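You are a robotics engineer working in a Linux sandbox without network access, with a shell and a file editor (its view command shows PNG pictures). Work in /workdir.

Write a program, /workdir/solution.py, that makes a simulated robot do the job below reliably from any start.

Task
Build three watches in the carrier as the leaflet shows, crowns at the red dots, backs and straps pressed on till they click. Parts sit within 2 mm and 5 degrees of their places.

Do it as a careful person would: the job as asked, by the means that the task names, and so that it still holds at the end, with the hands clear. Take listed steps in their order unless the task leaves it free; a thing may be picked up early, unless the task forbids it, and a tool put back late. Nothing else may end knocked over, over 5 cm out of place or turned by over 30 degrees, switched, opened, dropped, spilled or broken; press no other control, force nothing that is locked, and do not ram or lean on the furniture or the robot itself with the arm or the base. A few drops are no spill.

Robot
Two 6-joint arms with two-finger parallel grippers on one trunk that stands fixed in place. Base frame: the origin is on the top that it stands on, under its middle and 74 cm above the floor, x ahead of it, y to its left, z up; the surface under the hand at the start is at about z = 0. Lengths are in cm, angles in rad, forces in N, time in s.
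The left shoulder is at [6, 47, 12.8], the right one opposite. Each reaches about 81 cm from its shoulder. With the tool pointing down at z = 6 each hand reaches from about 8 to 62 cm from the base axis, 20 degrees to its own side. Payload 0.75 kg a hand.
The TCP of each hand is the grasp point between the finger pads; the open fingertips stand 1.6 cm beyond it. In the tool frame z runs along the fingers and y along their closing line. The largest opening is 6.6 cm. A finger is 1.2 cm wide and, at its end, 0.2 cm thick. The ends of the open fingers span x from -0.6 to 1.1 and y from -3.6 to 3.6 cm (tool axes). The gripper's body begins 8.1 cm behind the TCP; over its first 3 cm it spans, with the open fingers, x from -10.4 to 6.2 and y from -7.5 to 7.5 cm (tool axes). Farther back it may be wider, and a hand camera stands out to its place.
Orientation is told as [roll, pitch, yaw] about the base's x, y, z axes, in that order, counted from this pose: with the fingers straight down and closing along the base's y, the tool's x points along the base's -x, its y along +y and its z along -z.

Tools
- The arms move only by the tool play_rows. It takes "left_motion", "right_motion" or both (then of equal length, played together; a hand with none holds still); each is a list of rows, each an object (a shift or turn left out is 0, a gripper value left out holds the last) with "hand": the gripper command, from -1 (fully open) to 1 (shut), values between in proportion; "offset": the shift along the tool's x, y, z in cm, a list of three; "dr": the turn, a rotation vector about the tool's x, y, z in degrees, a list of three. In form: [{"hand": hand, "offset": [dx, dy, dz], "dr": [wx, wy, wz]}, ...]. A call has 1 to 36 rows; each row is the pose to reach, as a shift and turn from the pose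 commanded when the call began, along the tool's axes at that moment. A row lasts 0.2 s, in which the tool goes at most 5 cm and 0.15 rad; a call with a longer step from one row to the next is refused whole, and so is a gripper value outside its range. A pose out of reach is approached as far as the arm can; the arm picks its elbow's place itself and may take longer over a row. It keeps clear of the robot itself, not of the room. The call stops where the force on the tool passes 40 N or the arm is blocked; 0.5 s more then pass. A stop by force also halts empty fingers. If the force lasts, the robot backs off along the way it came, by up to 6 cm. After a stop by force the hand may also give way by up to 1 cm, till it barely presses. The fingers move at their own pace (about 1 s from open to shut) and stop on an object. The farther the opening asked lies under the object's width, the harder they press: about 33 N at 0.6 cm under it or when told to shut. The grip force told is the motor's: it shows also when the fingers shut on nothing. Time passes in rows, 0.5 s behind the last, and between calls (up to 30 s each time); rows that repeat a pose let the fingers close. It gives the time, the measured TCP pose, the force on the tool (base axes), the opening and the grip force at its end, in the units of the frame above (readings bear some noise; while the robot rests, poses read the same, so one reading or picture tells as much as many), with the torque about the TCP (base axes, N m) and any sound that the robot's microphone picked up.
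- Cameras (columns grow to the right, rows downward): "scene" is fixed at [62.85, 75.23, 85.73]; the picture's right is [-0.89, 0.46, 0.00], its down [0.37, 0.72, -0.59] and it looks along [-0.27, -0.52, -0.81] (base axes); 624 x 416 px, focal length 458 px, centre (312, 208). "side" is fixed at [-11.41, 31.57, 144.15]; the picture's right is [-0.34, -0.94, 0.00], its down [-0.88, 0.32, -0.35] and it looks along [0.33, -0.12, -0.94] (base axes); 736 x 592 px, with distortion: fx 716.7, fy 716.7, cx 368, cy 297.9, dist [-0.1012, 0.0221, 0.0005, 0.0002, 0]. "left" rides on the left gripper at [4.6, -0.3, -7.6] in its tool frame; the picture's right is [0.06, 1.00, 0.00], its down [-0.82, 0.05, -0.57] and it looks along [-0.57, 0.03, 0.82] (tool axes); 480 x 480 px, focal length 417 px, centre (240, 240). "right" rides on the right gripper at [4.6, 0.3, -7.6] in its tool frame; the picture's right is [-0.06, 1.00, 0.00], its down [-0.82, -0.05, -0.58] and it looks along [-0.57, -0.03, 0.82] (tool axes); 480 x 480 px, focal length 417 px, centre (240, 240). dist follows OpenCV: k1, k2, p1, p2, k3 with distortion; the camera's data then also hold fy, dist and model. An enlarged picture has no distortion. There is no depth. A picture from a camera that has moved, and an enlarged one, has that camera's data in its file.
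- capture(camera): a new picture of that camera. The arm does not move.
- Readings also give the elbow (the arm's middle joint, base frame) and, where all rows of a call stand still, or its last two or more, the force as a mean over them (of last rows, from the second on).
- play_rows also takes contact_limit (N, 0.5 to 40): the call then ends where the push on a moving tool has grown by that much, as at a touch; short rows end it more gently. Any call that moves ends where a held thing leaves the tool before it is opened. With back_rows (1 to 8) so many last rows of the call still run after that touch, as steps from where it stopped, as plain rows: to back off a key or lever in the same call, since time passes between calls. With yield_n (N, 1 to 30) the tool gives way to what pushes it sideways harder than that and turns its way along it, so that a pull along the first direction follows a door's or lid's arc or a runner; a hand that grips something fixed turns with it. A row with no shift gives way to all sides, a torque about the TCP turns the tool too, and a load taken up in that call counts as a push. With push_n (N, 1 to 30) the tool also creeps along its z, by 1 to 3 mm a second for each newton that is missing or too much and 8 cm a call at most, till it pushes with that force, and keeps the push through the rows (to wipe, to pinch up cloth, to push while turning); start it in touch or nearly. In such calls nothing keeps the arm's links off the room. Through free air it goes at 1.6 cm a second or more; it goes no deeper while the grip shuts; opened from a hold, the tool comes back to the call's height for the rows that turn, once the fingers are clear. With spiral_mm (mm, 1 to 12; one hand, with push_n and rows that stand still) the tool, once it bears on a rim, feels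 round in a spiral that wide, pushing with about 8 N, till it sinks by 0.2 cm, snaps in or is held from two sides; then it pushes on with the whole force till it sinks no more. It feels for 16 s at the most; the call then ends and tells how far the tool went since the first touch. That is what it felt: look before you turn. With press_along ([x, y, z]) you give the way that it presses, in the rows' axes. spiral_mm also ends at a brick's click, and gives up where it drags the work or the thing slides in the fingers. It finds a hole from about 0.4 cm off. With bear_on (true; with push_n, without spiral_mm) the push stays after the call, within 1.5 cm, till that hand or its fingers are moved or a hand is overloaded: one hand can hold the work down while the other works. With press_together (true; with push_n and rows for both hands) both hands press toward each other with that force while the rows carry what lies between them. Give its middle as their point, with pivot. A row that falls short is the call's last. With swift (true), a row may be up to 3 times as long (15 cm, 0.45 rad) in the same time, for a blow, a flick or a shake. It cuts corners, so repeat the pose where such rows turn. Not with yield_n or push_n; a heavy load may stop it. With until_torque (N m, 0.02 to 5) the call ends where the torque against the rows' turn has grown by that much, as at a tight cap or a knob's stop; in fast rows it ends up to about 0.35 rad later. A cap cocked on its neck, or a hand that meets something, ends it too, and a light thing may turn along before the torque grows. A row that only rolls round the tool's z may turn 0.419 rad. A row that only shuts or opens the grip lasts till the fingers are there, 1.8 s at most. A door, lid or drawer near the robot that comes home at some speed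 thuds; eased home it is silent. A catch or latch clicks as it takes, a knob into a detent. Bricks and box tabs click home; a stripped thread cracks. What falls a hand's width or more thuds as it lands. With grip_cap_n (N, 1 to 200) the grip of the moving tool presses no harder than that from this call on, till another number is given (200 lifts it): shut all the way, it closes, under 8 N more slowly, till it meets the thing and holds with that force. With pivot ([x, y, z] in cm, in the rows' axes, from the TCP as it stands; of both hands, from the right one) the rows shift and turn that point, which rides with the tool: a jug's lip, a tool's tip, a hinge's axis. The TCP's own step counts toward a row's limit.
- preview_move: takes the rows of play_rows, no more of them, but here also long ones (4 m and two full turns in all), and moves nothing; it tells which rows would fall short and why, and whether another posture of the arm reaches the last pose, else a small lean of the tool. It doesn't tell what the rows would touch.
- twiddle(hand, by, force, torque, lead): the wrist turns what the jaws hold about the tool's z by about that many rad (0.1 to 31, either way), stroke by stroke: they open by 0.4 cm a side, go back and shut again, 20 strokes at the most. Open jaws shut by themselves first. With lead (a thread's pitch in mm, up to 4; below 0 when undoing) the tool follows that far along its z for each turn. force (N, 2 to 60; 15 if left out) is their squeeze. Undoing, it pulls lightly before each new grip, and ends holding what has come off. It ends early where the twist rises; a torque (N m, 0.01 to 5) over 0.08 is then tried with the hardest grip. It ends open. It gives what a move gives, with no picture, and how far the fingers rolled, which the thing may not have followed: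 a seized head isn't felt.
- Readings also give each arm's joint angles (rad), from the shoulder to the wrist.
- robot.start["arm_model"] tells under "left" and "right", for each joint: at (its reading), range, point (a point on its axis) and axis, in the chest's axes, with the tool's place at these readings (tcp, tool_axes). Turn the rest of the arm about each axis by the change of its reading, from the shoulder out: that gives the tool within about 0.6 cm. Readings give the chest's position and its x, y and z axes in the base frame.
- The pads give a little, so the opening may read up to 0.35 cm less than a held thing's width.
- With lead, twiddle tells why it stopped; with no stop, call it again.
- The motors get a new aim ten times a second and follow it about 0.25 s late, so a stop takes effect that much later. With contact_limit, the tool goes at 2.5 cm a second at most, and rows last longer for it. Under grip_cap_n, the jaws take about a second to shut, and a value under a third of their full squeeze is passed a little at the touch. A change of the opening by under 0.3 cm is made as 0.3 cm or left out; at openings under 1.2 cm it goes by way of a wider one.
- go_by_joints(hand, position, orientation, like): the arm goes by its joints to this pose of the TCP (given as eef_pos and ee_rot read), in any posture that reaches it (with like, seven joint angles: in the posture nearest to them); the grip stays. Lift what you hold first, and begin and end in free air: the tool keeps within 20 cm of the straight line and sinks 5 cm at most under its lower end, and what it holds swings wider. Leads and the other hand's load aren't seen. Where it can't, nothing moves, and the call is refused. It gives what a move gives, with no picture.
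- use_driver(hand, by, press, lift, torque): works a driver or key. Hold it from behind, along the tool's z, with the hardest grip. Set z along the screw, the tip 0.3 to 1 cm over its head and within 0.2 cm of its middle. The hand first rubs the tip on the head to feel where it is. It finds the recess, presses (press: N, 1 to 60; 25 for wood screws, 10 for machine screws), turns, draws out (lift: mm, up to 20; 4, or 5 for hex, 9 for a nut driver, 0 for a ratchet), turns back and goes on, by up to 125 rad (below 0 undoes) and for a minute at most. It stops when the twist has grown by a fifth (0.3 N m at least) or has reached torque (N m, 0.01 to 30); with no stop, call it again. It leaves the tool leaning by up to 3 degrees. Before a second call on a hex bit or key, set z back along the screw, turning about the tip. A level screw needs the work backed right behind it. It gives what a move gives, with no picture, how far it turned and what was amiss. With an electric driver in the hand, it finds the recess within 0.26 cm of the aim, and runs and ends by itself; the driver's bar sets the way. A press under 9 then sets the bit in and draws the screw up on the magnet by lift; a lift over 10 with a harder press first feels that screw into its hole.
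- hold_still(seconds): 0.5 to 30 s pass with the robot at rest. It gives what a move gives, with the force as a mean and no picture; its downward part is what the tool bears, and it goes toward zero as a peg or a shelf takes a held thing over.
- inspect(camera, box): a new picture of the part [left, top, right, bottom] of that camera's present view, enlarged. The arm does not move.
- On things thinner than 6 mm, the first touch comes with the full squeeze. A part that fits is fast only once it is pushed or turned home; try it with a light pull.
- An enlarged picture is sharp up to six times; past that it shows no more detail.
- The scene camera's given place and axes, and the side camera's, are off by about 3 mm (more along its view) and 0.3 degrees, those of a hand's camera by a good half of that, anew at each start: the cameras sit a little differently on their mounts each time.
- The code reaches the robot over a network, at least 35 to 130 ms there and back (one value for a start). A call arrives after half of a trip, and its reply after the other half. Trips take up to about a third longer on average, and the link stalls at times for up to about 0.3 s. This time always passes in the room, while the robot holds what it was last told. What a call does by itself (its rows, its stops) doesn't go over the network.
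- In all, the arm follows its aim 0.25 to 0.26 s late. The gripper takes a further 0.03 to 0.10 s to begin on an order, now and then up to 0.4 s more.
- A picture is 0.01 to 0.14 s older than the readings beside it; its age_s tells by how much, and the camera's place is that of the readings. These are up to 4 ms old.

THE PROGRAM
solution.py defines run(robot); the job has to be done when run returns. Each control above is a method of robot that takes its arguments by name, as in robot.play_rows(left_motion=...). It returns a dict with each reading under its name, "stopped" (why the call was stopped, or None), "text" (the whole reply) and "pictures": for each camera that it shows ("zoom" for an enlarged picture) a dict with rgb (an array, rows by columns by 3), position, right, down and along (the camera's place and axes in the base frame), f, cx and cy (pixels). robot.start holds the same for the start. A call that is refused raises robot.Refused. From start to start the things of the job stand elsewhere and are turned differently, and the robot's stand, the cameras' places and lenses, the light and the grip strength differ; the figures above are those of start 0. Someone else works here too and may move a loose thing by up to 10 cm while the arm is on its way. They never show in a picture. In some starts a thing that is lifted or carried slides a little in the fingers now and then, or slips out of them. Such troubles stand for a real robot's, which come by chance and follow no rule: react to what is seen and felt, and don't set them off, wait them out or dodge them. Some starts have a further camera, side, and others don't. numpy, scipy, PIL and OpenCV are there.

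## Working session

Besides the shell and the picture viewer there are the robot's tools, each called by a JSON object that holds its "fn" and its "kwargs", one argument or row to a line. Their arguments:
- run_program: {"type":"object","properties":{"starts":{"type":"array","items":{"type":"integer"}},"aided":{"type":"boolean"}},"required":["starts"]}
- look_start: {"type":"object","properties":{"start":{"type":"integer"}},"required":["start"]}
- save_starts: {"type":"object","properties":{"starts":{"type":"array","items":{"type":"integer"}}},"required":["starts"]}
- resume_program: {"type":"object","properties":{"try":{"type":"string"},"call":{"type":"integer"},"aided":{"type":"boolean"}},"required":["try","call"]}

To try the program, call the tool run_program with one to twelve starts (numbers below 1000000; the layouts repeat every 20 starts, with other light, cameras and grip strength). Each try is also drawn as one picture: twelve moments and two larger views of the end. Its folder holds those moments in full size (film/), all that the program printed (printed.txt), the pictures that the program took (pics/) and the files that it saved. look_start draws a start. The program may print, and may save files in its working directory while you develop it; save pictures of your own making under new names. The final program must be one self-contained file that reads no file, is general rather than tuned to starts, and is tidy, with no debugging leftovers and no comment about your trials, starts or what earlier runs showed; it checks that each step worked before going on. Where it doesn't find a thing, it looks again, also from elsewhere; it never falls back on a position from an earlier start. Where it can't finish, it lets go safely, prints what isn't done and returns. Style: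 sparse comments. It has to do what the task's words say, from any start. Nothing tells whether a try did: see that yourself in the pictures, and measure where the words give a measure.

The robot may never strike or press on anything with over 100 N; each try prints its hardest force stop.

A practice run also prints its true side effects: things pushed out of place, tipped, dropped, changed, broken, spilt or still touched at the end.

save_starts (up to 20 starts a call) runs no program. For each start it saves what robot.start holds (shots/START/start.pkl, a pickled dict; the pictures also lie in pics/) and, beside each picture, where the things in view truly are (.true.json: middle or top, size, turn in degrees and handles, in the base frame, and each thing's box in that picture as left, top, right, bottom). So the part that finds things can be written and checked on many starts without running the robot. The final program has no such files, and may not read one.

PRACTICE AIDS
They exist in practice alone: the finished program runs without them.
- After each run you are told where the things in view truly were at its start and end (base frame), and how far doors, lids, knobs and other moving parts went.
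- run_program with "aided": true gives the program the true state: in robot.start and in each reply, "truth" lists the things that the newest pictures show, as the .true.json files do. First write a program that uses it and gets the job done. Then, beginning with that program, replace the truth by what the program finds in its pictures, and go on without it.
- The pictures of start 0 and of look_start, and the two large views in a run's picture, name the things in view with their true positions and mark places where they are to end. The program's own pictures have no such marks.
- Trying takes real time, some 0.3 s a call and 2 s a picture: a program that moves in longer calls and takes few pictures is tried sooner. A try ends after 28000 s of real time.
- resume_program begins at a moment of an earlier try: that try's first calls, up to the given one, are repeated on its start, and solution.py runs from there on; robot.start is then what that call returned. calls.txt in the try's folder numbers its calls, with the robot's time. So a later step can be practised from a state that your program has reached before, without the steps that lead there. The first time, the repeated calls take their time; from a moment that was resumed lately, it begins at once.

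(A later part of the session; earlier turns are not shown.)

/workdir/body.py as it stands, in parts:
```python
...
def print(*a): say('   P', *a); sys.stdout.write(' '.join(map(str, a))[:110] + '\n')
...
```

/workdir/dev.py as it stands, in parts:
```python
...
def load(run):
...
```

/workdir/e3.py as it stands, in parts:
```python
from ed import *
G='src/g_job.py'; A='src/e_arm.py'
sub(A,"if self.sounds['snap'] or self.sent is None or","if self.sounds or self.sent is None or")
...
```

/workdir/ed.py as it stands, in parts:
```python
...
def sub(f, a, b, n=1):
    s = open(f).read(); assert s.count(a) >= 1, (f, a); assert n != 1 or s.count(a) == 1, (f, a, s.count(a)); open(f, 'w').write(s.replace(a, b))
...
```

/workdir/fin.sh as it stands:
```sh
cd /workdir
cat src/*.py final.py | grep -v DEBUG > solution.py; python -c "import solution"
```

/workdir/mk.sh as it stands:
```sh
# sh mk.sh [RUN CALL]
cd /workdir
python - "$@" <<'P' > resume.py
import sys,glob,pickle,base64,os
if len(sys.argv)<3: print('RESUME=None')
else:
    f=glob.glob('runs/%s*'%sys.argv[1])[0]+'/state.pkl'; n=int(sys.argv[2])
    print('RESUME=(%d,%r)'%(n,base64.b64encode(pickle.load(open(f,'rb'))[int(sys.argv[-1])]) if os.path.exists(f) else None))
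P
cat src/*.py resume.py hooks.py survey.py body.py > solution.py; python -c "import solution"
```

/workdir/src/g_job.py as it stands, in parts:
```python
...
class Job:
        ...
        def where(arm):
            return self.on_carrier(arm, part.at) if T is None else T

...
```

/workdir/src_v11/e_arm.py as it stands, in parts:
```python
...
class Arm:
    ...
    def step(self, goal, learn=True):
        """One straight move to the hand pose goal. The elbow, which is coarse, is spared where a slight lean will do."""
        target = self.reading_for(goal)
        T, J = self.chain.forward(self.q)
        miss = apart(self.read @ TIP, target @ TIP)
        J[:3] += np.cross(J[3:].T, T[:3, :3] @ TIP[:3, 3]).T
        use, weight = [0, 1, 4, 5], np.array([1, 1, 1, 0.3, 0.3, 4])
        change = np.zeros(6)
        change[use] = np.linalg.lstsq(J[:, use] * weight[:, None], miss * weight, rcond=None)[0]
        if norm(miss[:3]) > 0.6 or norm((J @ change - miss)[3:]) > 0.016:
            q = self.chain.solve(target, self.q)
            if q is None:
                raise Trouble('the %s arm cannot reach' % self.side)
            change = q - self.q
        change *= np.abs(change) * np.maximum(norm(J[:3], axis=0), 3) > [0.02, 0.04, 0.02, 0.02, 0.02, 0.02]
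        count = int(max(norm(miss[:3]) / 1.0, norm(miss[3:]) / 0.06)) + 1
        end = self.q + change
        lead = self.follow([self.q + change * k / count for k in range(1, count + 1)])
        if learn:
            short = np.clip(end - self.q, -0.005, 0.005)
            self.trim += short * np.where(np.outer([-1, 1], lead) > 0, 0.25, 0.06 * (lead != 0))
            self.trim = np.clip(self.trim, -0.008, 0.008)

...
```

{"fn": "resume_program", "kwargs": {
  "try": "061_start142",
  "call": 1140
}}

```text
start 142: the program ran to its end; ended at 1718 s after 90 calls; force stops 0; side effects: none; picture: runs/062_start142/film.png
truly, at the start (base frame, cm): black watch case middle [31.7, 29.5, 0.5], turned -97.0 degrees; framed main board middle [51.2, 40.1, 1.5], turned -96.0 degrees; silver watch cell middle [43.6, 41.0, 1.5], turned -96.0 degrees; white watch case middle [25.0, 37.8, 0.5], turned 127.0 degrees; framed main board middle [50.3, 32.7, 1.5], turned -96.0 degrees; silver watch cell middle [42.8, 33.5, 1.5], turned -96.0 degrees; pink watch case middle [16.7, 9.5, 0.5], turned -144.0 degrees; framed main board middle [49.5, 25.2, 1.5], turned -96.0 degrees; silver watch cell middle [41.9, 26.1, 1.5], turned -96.0 degrees; black back cover middle [22.1, -42.5, 1.6], turned -86.0 degrees; black buckle strap middle [34.3, -41.2, 1.4], turned -86.0 degrees; black holed strap middle [35.9, -45.7, 1.3], turned -86.0 degrees; white back cover middle [21.2, -27.6, 1.6], turned -86.0 degrees; white buckle strap middle [33.1, -22.8, 1.4], turned -86.0 degrees; white holed strap middle [34.8, -27.3, 1.3], turned -86.0 degrees; pink back cover middle [21.6, -35.0, 1.6], turned -86.0 degrees
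truly, at the end (base frame, cm): black watch case middle [35.0, 7.8, 1.9], turned -91.0 degrees; white watch case middle [35.0, -0.2, 1.9], turned -90.0 degrees; framed main board middle [35.0, 8.0, 1.9], turned -91.0 degrees; silver watch cell middle [34.6, -8.0, 2.0], turned -91.0 degrees; pink watch case middle [35.0, -8.2, 1.9], turned -90.0 degrees; framed main board middle [35.0, 0.0, 1.9], turned -91.0 degrees; silver watch cell middle [34.7, 7.9, 2.0], turned -91.0 degrees; black back cover middle [35.0, 8.0, 2.6], turned -91.0 degrees; black buckle strap middle [28.1, 8.1, 2.2], turned -91.0 degrees; black holed strap middle [43.3, 7.8, 2.1], turned -91.0 degrees; white back cover middle [35.0, -0.1, 2.6], turned -90.0 degrees; white buckle strap middle [28.0, -0.1, 2.2], turned -90.0 degrees; white holed strap middle [43.2, -0.1, 2.1], turned -91.0 degrees; pink back cover middle [35.0, -8.0, 2.6], turned -90.0 degrees; pink buckle strap middle [28.0, -8.1, 2.2], turned -89.0 degrees; pink holed strap middle [43.3, -8.1, 2.1], turned -91.0 degrees
the hand did not come to rest over the holed strap of the white watch
real 1128.0136442184448
```

```bash
cd /workdir && grep -n -E "STEP|servo|seen|!|pressed" runs/062_start142/log.txt | cut -c1-210 | tail -36
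```

```text
24:[1644 c1177]   STEP r want [  1   5   0   0 -11   0] got [ 3  5  3  3 -7  0] trim [[-2, 6, -6, -3, 8, -1], [-1, 8, -3, 0, 8, 0]] [ 1.03  0.85  0.89 -0.26  1.32  1.05]
25:[1646 c1178]   STEP r want [ 1 -3  0  0  2  0] got [ 1 -7 14 -1 -7  3] trim [[-2, 6, -6, -3, 8, -1], [-1, 8, -3, 0, 8, 0]] [ 1.04  0.85  0.9  -0.26  1.31  1.05]
26:[1646 c1179]   servo True p11 [-0.1  -0.09 -0.1 ] [ 0.5  0.8 -0.2] r 58
28:[1649 c1181]   STEP r want [  0 -12 -28   2  38 -11] got [  0 -12 -20   7  38  -8] trim [[-2, 6, -6, -3, 8, -1], [-1, 8, -3, 0, 8, 0]] [ 1.04  0.84  0.88 -0.26  1.35  1.05]
29:[1651 c1183]  seen p12 holed [ 0.05 -0.08  0.21] [-1.1  0.5  0.5] True
31:[1658 c1186]   STEP r want [  1  10  54  -3 -60   0] got [  0   7  68  -3 -63   0] trim [[-2, 6, -6, -3, 8, -1], [-1, 8, -3, 0, 8, 0]] [1.   0.79 0.97 0.02 1.36 2.54]
32:[1660 c1187]   STEP r want [  0  -4   0   0 -12   0] got [  0  -2   9   1 -14   2] trim [[-2, 6, -6, -3, 8, -1], [-1, 8, -5, -1, 8, 0]] [1.   0.79 0.98 0.02 1.35 2.54]
33:[1661 c1188]   STEP r want [ 0 -7  0  0 -7  0] got [  0  -9  12  -1 -10   0] trim [[-2, 5, -6, -3, 8, -1], [-1, 8, -5, -1, 8, 0]] [1.   0.78 0.99 0.02 1.34 2.54]
34:[1663 c1190]   STEP r want [ 1 -5  0  0 -7  0] got [  0 -10  12   2 -10  -7] trim [[-2, 6, -6, -3, 8, -1], [-1, 8, -5, -1, 8, 0]] [1.   0.77 1.01 0.02 1.33 2.54]
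35:[1664 c1191]   STEP r want [  0  20 -41   0  32   0] got [  0  12 -23   0  28   0] trim [[-2, 7, -6, -3, 8, -1], [-1, 8, -5, -1, 8, 0]] [1.   0.78 0.98 0.02 1.36 2.54]
36:[1666 c1192]   STEP r want [  0  -1   0   0 -14   0] got [  0  -2   9   2 -14   0] trim [[-2, 7, -7, -3, 8, -1], [-1, 8, -5, -1, 8, 0]] [1.   0.78 0.99 0.02 1.34 2.54]
37:[1667 c1194]   STEP r want [  1  11 -29  -5  20   0] got [  1  10 -24  -4  25  -1] trim [[-2, 8, -7, -3, 8, -1], [-1, 8, -5, -1, 8, 0]] [1.   0.79 0.97 0.02 1.37 2.53]
38:[1669 c1195]   STEP r want [  0  -2   0   0 -10   0] got [  0  -3   9  -1 -12   0] trim [[-2, 8, -8, -3, 8, -1], [0, 8, -5, -1, 7, 0]] [1.   0.79 0.98 0.02 1.36 2.53]
39:[1670 c1196]   STEP r want [ 0 -4  0  0 -7  0] got [  0  -5   8  -1 -11   0] trim [[-2, 8, -8, -3, 8, -1], [0, 8, -5, -1, 7, 0]] [1.   0.79 0.98 0.02 1.34 2.53]
40:[1672 c1198]   STEP r want [ 1 -4  0  0 -6  0] got [ 3 -2  3  2 -2 -2] trim [[-2, 8, -8, -3, 8, -1], [0, 8, -5, -1, 7, 0]] [1.   0.78 0.99 0.02 1.34 2.53]
41:[1673 c1199]   STEP r want [-2 -4  0  0 -7  0] got [-1 -2  6 -1 -8  1] trim [[-2, 7, -8, -3, 7, -1], [-1, 8, -5, -1, 7, 0]] [1.   0.78 0.99 0.02 1.33 2.53]
42:[1674 c1200]   STEP r want [ -2  12 -33   2  29   0] got [ -3   3 -16   2  25  -1] trim [[-2, 7, -8, -3, 7, -1], [-1, 8, -5, -1, 7, 0]] [0.99 0.79 0.98 0.02 1.36 2.53]
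43:[1674 c1201]   servo False p17 [-0.11 -0.31 -0.05] [-0.1  0.2  0.2] r 55
44:[1674 c1201]   ! press the hand did not come to rest over the holed strap of the white watch
46:[1676 c1202]   STEP r want [  0 -12 -28   0  40   0] got [  2 -14 -16  -3  35   0] trim [[-2, 7, -8, -3, 8, -1], [-1, 8, -6, -1, 8, 0]] [1.   0.77 0.96 0.02 1.39 2.53]
47:[1681 c1205]   STEP r want [  2  16  15  -4 -45  11] got [  1  15  29  -5 -48   8] trim [[-2, 7, -8, -3, 8, -1], [-1, 8, -6, -1, 8, 0]] [1.   0.8  0.97 0.02 1.36 2.54]
48:[1682 c1206]   STEP r want [  1  -7   0   0 -11   0] got [  0  -7  12   2 -15  -2] trim [[-2, 7, -8, -3, 8, -1], [-1, 8, -7, -1, 8, 1]] [1.   0.79 0.98 0.02 1.35 2.54]
49:[1684 c1207]   STEP r want [ 0 -6  0  0 -9  0] got [  0  -4  11   2 -12  -1] trim [[-2, 7, -8, -3, 8, -1], [-1, 8, -7, -1, 8, 1]] [1.   0.79 0.99 0.02 1.34 2.54]
50:[1685 c1209]   STEP r want [ -1  11 -34   1  28   0] got [ -1   4 -17   2  22  -2] trim [[-2, 7, -8, -3, 8, -1], [-1, 8, -7, -1, 8, 1]] [0.99 0.79 0.97 0.02 1.36 2.53]
51:[1687 c1210]   STEP r want [  0  -2   0   0 -11   0] got [  0  -1   9   2 -15  -1] trim [[-2, 7, -8, -3, 8, -1], [-1, 8, -7, -1, 8, 1]] [0.99 0.79 0.98 0.03 1.34 2.53]
52:[1688 c1211]   STEP r want [-1 -6  0  0 -4  0] got [ -3  -9  13   2 -13  -3] trim [[-2, 7, -8, -3, 8, -1], [-1, 8, -7, -1, 8, 1]] [0.99 0.78 1.   0.03 1.33 2.53]
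53:[1690 c1213]   STEP r want [  7  15 -37 -11  33   8] got [  7   9 -20 -13  29   9] trim [[-1, 8, -8, -3, 8, -1], [0, 8, -7, -1, 8, 1]] [1.   0.79 0.98 0.02 1.36 2.54]
54:[1691 c1214]   STEP r want [  1  -3   0   0 -12   0] got [  1  -3  12   2 -17   0] trim [[-1, 8, -8, -2, 8, -1], [0, 8, -7, -1, 8, 1]] [1.   0.78 0.99 0.02 1.34 2.54]
55:[1692 c1215]   STEP r want [-1 -5  0  0 -8  0] got [ -1  -8  16   2 -14  -2] trim [[-1, 8, -8, -2, 8, -1], [-1, 8, -7, -1, 8, 1]] [1.   0.78 1.01 0.02 1.33 2.53]
56:[1694 c1217]   STEP r want [  0  18 -44  -3  33   0] got [  3   7 -28  -4  29   0] trim [[-1, 8, -8, -2, 8, -1], [-1, 8, -7, -1, 8, 1]] [1.   0.78 0.98 0.02 1.36 2.53]
57:[1696 c1218]   STEP r want [ -3   2   0   0 -12   0] got [ -2   0   4   1 -10  -2] trim [[-2, 8, -8, -2, 8, -1], [-1, 8, -8, -1, 8, 1]] [1.   0.78 0.98 0.02 1.35 2.53]
58:[1697 c1219]   STEP r want [-1  0  0  0 -7  0] got [ 0 -1  6  0 -7  0] trim [[-2, 8, -8, -2, 7, -1], [-1, 8, -8, -1, 8, 1]] [1.   0.78 0.99 0.02 1.34 2.53]
59:[1697 c1220]   servo True p22 [-0.15 -0.1  -0.15] [ 0.3 -0.1  0.3] r 56
60:[1699 c1221]   STEP r want [ -1   6   0   0 -11   0] got [ -2   6   2   2 -11  -2] trim [[-2, 8, -8, -2, 7, -1], [-1, 8, -8, -1, 8, 1]] [0.99 0.79 0.99 0.02 1.33 2.53]
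67:[1708 c1227]   STEP r want [  2   4 -60  -7  64  10] got [  0   0 -38  -4  59   4] trim [[-2, 8, -8, -2, 7, -1], [-1, 8, -8, -1, 8, 1]] [0.99 0.78 0.97 0.02 1.38 2.53]
69:[1718 c1230]  pressed holed strap of the white watch True popped 0
```

```bash
cd /workdir && python - <<'P'
import pickle,glob,numpy as np
np.set_printoptions(linewidth=200)
for d in sorted(glob.glob('runs/061_*')):
    S=pickle.load(open(d+'/state.pkl','rb')); ks=sorted(S)
    out=[]
    for side in ('left','right'):
        T=np.array([pickle.loads(S[k])['arms'][side]['trim'] for k in ks])*1e3
        T=T[3:10] if side=='left' else T[11:]
        out.append('%s %s'%(side[0],np.round(np.median(T,0)[:,[1,2,4]].T).astype(int).tolist()))
    print(d[-3:],*out)
P
```

```text
140 l [[0, 1], [0, 0], [-1, 1]] r [[0, 2], [-1, 2], [-1, 1]]
141 l [[2, 2], [0, -1], [0, 1]] r [[-4, -2], [3, 6], [-3, -2]]
142 l [[2, 3], [-2, -2], [1, 1]] r [[0, 1], [1, -2], [2, 2]]
143 l [[0, 3], [-2, -1], [0, 0]] r [[3, 3], [-1, -2], [0, 0]]
144 l [[-1, 2], [0, -1], [1, 2]] r [[2, 4], [1, -2], [1, 0]]
145 l [[1, 0], [1, 1], [-1, 1]] r [[-2, 0], [0, -1], [-3, -1]]
146 l [[0, 3], [0, -1], [-1, 0]] r [[-4, -1], [-1, 0], [1, 0]]
147 l [[-1, 3], [1, 0], [-2, 0]] r [[1, 1], [0, 2], [-4, -1]]
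148 l [[0, 0], [0, -2], [0, 0]] r [[1, 2], [0, -1], [2, 1]]
149 l [[-3, 1], [0, 1], [0, -1]] r [[0, 3], [-1, -1], [0, 2]]
150 l [[0, 1], [0, -1], [0, 0]] r [[-4, -2], [0, 2], [-3, 0]]
151 l [[1, 3], [0, -2], [0, 1]] r [[1, 2], [-2, 0], [0, 4]]
```

```bash
cd /workdir && cat > e11.py <<'P'
from ed import sub
sub('src/e_arm.py', '''0.25, 0.06 * (lead != 0))
            self.trim = np.clip(self.trim, -0.008, 0.008)''', '''0.25, np.where(lead, 0.06, 0.15))
            self.trim = np.clip(self.trim, -0.018, 0.018)''')
P
python e11.py; sh mk.sh 061_start142 1140
```

```text
(no output)
```

{"fn": "resume_program", "kwargs": {
  "try": "061_start142",
  "call": 1140
}}

```text
start 142: the program ran to its end; ended at 1678 s after 57 calls; force stops 0; side effects: none; picture: runs/063_start142/film.png
truly, at the start (base frame, cm): black watch case middle [31.7, 29.5, 0.5], turned -97.0 degrees; framed main board middle [51.2, 40.1, 1.5], turned -96.0 degrees; silver watch cell middle [43.6, 41.0, 1.5], turned -96.0 degrees; white watch case middle [25.0, 37.8, 0.5], turned 127.0 degrees; framed main board middle [50.3, 32.7, 1.5], turned -96.0 degrees; silver watch cell middle [42.8, 33.5, 1.5], turned -96.0 degrees; pink watch case middle [16.7, 9.5, 0.5], turned -144.0 degrees; framed main board middle [49.5, 25.2, 1.5], turned -96.0 degrees; silver watch cell middle [41.9, 26.1, 1.5], turned -96.0 degrees; black back cover middle [22.1, -42.5, 1.6], turned -86.0 degrees; black buckle strap middle [34.3, -41.2, 1.4], turned -86.0 degrees; black holed strap middle [35.9, -45.7, 1.3], turned -86.0 degrees; white back cover middle [21.2, -27.6, 1.6], turned -86.0 degrees; white buckle strap middle [33.1, -22.8, 1.4], turned -86.0 degrees; white holed strap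 middle [34.8, -27.3, 1.3], turned -86.0 degrees; pink back cover middle [21.6, -35.0, 1.6], turned -86.0 degrees
truly, at the end (base frame, cm): black watch case middle [35.0, 7.8, 1.9], turned -91.0 degrees; white watch case middle [35.0, -0.2, 1.9], turned -90.0 degrees; pink watch case middle [35.0, -8.2, 1.9], turned -90.0 degrees; black back cover middle [35.0, 8.0, 2.6], turned -91.0 degrees; black buckle strap middle [28.1, 8.1, 2.2], turned -91.0 degrees; black holed strap middle [43.3, 7.8, 2.1], turned -91.0 degrees; white back cover middle [35.0, 0.0, 2.6], turned -90.0 degrees; white buckle strap middle [28.0, -0.1, 2.2], turned -90.0 degrees; white holed strap middle [43.2, -0.1, 2.1], turned -91.0 degrees; pink back cover middle [35.0, -8.0, 2.6], turned -90.0 degrees; pink buckle strap middle [28.0, -8.1, 2.2], turned -89.0 degrees; pink holed strap middle [43.3, -8.1, 2.1], turned -91.0 degrees; leaflet middle [66.6, -9.2, 13.3], turned -88.0 degrees; board rest middle [46.6, 33.1, 0.7], turned -96.0 degrees; strap rest middle [30.1, -34.5, 0.7], turned -86.0 degrees
real 71.56913924217224
```

```bash
cd /workdir && grep -n -E "STEP|servo|seen|!|pressed" runs/063_start142/log.txt | cut -c1-170 | tail -14; sh fin.sh; python lint.py; wc -l solution.py; tail -12 solution.py
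```

```text
20:[1639 c1173]   STEP r want [  2  15 -36  -3  26   0] got [  0   9 -20   0  19  -1] trim [[-2, 5, -9, -4, 7, 0], [-2, 9, -8, -3, 7, -1]] [ 1.03  0.86  0.86 -0.26  1.36 
21:[1640 c1174]   STEP r want [ 0 -3  0  0 -9  0] got [  0  -2   8   1 -13   3] trim [[-2, 5, -10, -5, 7, 0], [-1, 11, -8, -3, 8, 0]] [ 1.03  0.86  0.87 -0.26  1.35  1.05
22:[1640 c1175]   servo False p10 [-0.11 -0.06 -0.26] [ 0.3  0.1 -0.2] r 58
23:[1642 c1176]   STEP r want [-1  6  0  0 -9  0] got [ 0  5  7  3 -9 -1] trim [[-2, 5, -11, -5, 8, -1], [-1, 11, -9, -3, 8, -1]] [ 1.03  0.86  0.87 -0.26  1.34  1.04]
24:[1644 c1177]   STEP r want [ 2 -3  0  0  1  0] got [ 2 -5  5  0  1  4] trim [[-2, 5, -11, -5, 8, -1], [-1, 11, -9, -3, 8, -1]] [ 1.04  0.86  0.88 -0.26  1.34  1.05]
25:[1644 c1178]   servo True p11 [-0.09 -0.03  0.02] [ 0.1  0.7 -0.5] r 58
27:[1647 c1180]   STEP r want [  0 -11 -29   2  39 -11] got [  0 -14 -11   1  33  -8] trim [[-2, 5, -11, -5, 8, -1], [-1, 11, -9, -3, 8, -1]] [ 1.04  0.84  0.87 -0.26  1.
28:[1649 c1182]  seen p12 holed [-0.02 -0.07  0.2 ] [-1.   0.1 -0.2] True
30:[1656 c1185]   STEP r want [ -1   5  59   2 -65   0] got [ -3  10  58  -1 -60  -5] trim [[-2, 5, -11, -5, 8, -1], [-1, 11, -9, -3, 8, -1]] [0.99 0.8  0.96 0.01 1.37 2.
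31:[1658 c1186]   STEP r want [ 3 -5  0  0 -4  8] got [ 4 -4  2 -3 -3  7] trim [[-2, 5, -11, -5, 7, 0], [-1, 9, -9, -2, 8, 0]] [1.   0.8  0.96 0.01 1.36 2.53]
32:[1658 c1187]   servo True p14 [-0.02 -0.06 -0.13] [-0.4 -0.4 -0.1] r 56
33:[1659 c1188]   STEP r want [ 0  7  0  0 -6  0] got [ 0  5  3 -1 -8  1] trim [[-2, 5, -11, -4, 7, 0], [-2, 9, -9, -2, 8, 0]] [1.   0.8  0.97 0.01 1.36 2.53]
40:[1669 c1194]   STEP r want [ -3 -10 -28  13  31  -8] got [ -2 -14 -22  15  28  -6] trim [[-2, 5, -11, -4, 7, 0], [-2, 9, -9, -2, 8, 0]] [0.99 0.78 0.95 0.02 1.39 2.53]
42:[1678 c1197]  pressed holed strap of the white watch True popped 0
undefined set()
unused {'_'} {'__init__', 'run'} set()
attrs {('split', 492), ('startswith', 887), ('endswith', 491), ('startswith', 870), ('startswith', 506)}
long []
2240 solution.py
        for arm in 2 * list(self.arms.values()):
            self.attempt(self.park, arm)
        undone = [p.label for p in self.parts if not p.done] if self.parts else ['everything']
        print('not done: ' + ', '.join(undone) if undone else 'the three watches are built')


def run(robot):
    job = Job(robot)
    try:
        job.build()
    finally:
        job.finish()
```

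{"fn": "run_program", "kwargs": {
  "starts": [162,169]
}}

```text
start 162: the program ran to its end; ended at 1384 s after 903 calls; force stops 0; side effects: none; picture: runs/064_start162/film.png
truly, at the start (base frame, cm): black watch case middle [31.7, 29.5, 0.5], turned -97.0 degrees; framed main board middle [51.2, 40.1, 1.5], turned -96.0 degrees; silver watch cell middle [43.6, 41.0, 1.5], turned -96.0 degrees; white watch case middle [25.0, 37.8, 0.5], turned 127.0 degrees; framed main board middle [50.3, 32.7, 1.5], turned -96.0 degrees; silver watch cell middle [42.8, 33.5, 1.5], turned -96.0 degrees; pink watch case middle [16.7, 9.5, 0.5], turned -144.0 degrees; framed main board middle [49.5, 25.2, 1.5], turned -96.0 degrees; silver watch cell middle [41.9, 26.1, 1.5], turned -96.0 degrees; black back cover middle [22.1, -42.5, 1.6], turned -86.0 degrees; black buckle strap middle [34.3, -41.2, 1.4], turned -86.0 degrees; black holed strap middle [35.9, -45.7, 1.3], turned -86.0 degrees; white back cover middle [21.2, -27.6, 1.6], turned -86.0 degrees; white buckle strap middle [33.1, -22.8, 1.4], turned -86.0 degrees; white holed strap middle [34.8, -27.3, 1.3], turned -86.0 degrees; pink back cover middle [21.6, -35.0, 1.6], turned -86.0 degrees
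truly, at the end (base frame, cm): black watch case middle [35.0, 7.9, 1.9], turned -89.0 degrees; silver watch cell middle [34.7, -0.1, 2.0], turned -91.0 degrees; white watch case middle [35.0, -0.2, 1.9], turned -90.0 degrees; silver watch cell middle [34.6, -8.0, 2.1], turned -91.0 degrees; pink watch case middle [35.0, -8.2, 1.9], turned -90.0 degrees; framed main board middle [35.0, 0.0, 1.9], turned -91.0 degrees; silver watch cell middle [34.6, 8.0, 2.0], turned -90.0 degrees; black back cover middle [35.0, 8.0, 2.6], turned -89.0 degrees; black buckle strap middle [28.1, 7.8, 2.2], turned -88.0 degrees; black holed strap middle [43.3, 8.1, 2.1], turned -90.0 degrees; white back cover middle [35.0, 0.0, 2.6], turned -91.0 degrees; white buckle strap middle [28.0, 0.0, 2.2], turned -91.0 degrees; white holed strap middle [43.3, 0.0, 2.1], turned -89.0 degrees; pink back cover middle [35.0, -8.0, 2.6], turned -90.0 degrees; pink buckle strap middle [28.0, -8.0, 2.2], turned -90.0 degrees; pink holed strap middle [43.2, -8.1, 2.1], turned -90.0 degrees
the back of the black watch is not where it was seen
the right arm was stopped: stopped in row 5 (right hand): the held thing left the tool; the commanded pose is now the measured one
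the three watches are built

start 169: the program ran to its end; ended at 1435 s after 969 calls; force stops 1, the hardest at 44 N; side effects: none; picture: runs/064_start169/film.png
truly, at the start (base frame, cm): black watch case middle [60.2, 34.6, 0.5], turned 127.0 degrees; framed main board middle [49.7, 35.5, 1.5], turned -95.0 degrees; silver watch cell middle [42.2, 36.1, 1.5], turned -95.0 degrees; white watch case middle [43.7, 46.3, 0.5], turned -19.0 degrees; framed main board middle [49.1, 28.1, 1.5], turned -95.0 degrees; silver watch cell middle [41.6, 28.7, 1.5], turned -95.0 degrees; pink watch case middle [29.0, 41.1, 0.5], turned -128.0 degrees; framed main board middle [48.5, 20.6, 1.5], turned -95.0 degrees; silver watch cell middle [41.0, 21.2, 1.5], turned -95.0 degrees; black back cover middle [23.8, -38.9, 1.6], turned -115.0 degrees; black buckle strap middle [35.2, -43.5, 1.4], turned -115.0 degrees; black holed strap middle [34.4, -48.2, 1.3], turned -115.0 degrees; white back cover middle [30.1, -25.3, 1.6], turned -115.0 degrees; white buckle strap middle [42.9, -26.8, 1.4], turned -115.0 degrees; white holed strap middle [42.2, -31.5, 1.3], turned -115.0 degrees; pink back cover middle [27.0, -32.1, 1.6], turned -115.0 degrees
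truly, at the end (base frame, cm): black watch case middle [35.0, 7.9, 1.9], turned -90.0 degrees; framed main board middle [34.9, -8.0, 1.9], turned -90.0 degrees; silver watch cell middle [34.6, -8.0, 2.0], turned -91.0 degrees; white watch case middle [35.0, -0.2, 1.9], turned -90.0 degrees; pink watch case middle [35.0, -8.2, 1.9], turned -90.0 degrees; framed main board middle [34.9, 0.0, 1.9], turned -90.0 degrees; silver watch cell middle [34.5, 0.0, 2.0], turned -90.0 degrees; black back cover middle [35.0, 8.0, 2.6], turned -90.0 degrees; black buckle strap middle [28.0, 8.0, 2.2], turned -89.0 degrees; black holed strap middle [43.2, 8.1, 2.1], turned -89.0 degrees; white back cover middle [35.0, 0.0, 2.6], turned -90.0 degrees; white buckle strap middle [28.0, 0.0, 2.2], turned -90.0 degrees; white holed strap middle [43.2, -0.1, 2.1], turned -90.0 degrees; pink back cover middle [35.0, -8.0, 2.6], turned -90.0 degrees; pink buckle strap middle [28.0, -8.1, 2.2], turned -90.0 degrees; pink holed strap middle [43.3, -8.1, 2.1], turned -90.0 degrees
the fingers missed the board of the pink watch
the fingers missed the board of the pink watch
the right arm was stopped: stopped in row 4 (right hand): the held thing left the tool; the commanded pose is now the measured one
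the cell of the pink watch is not where it was put
the three watches are built
```

```bash
cd /workdir; cp solution.py final_v2.py; grep -rl -i "UTC" runs/06*/*.txt 2>/dev/null | head
```

```text
(no output)
```

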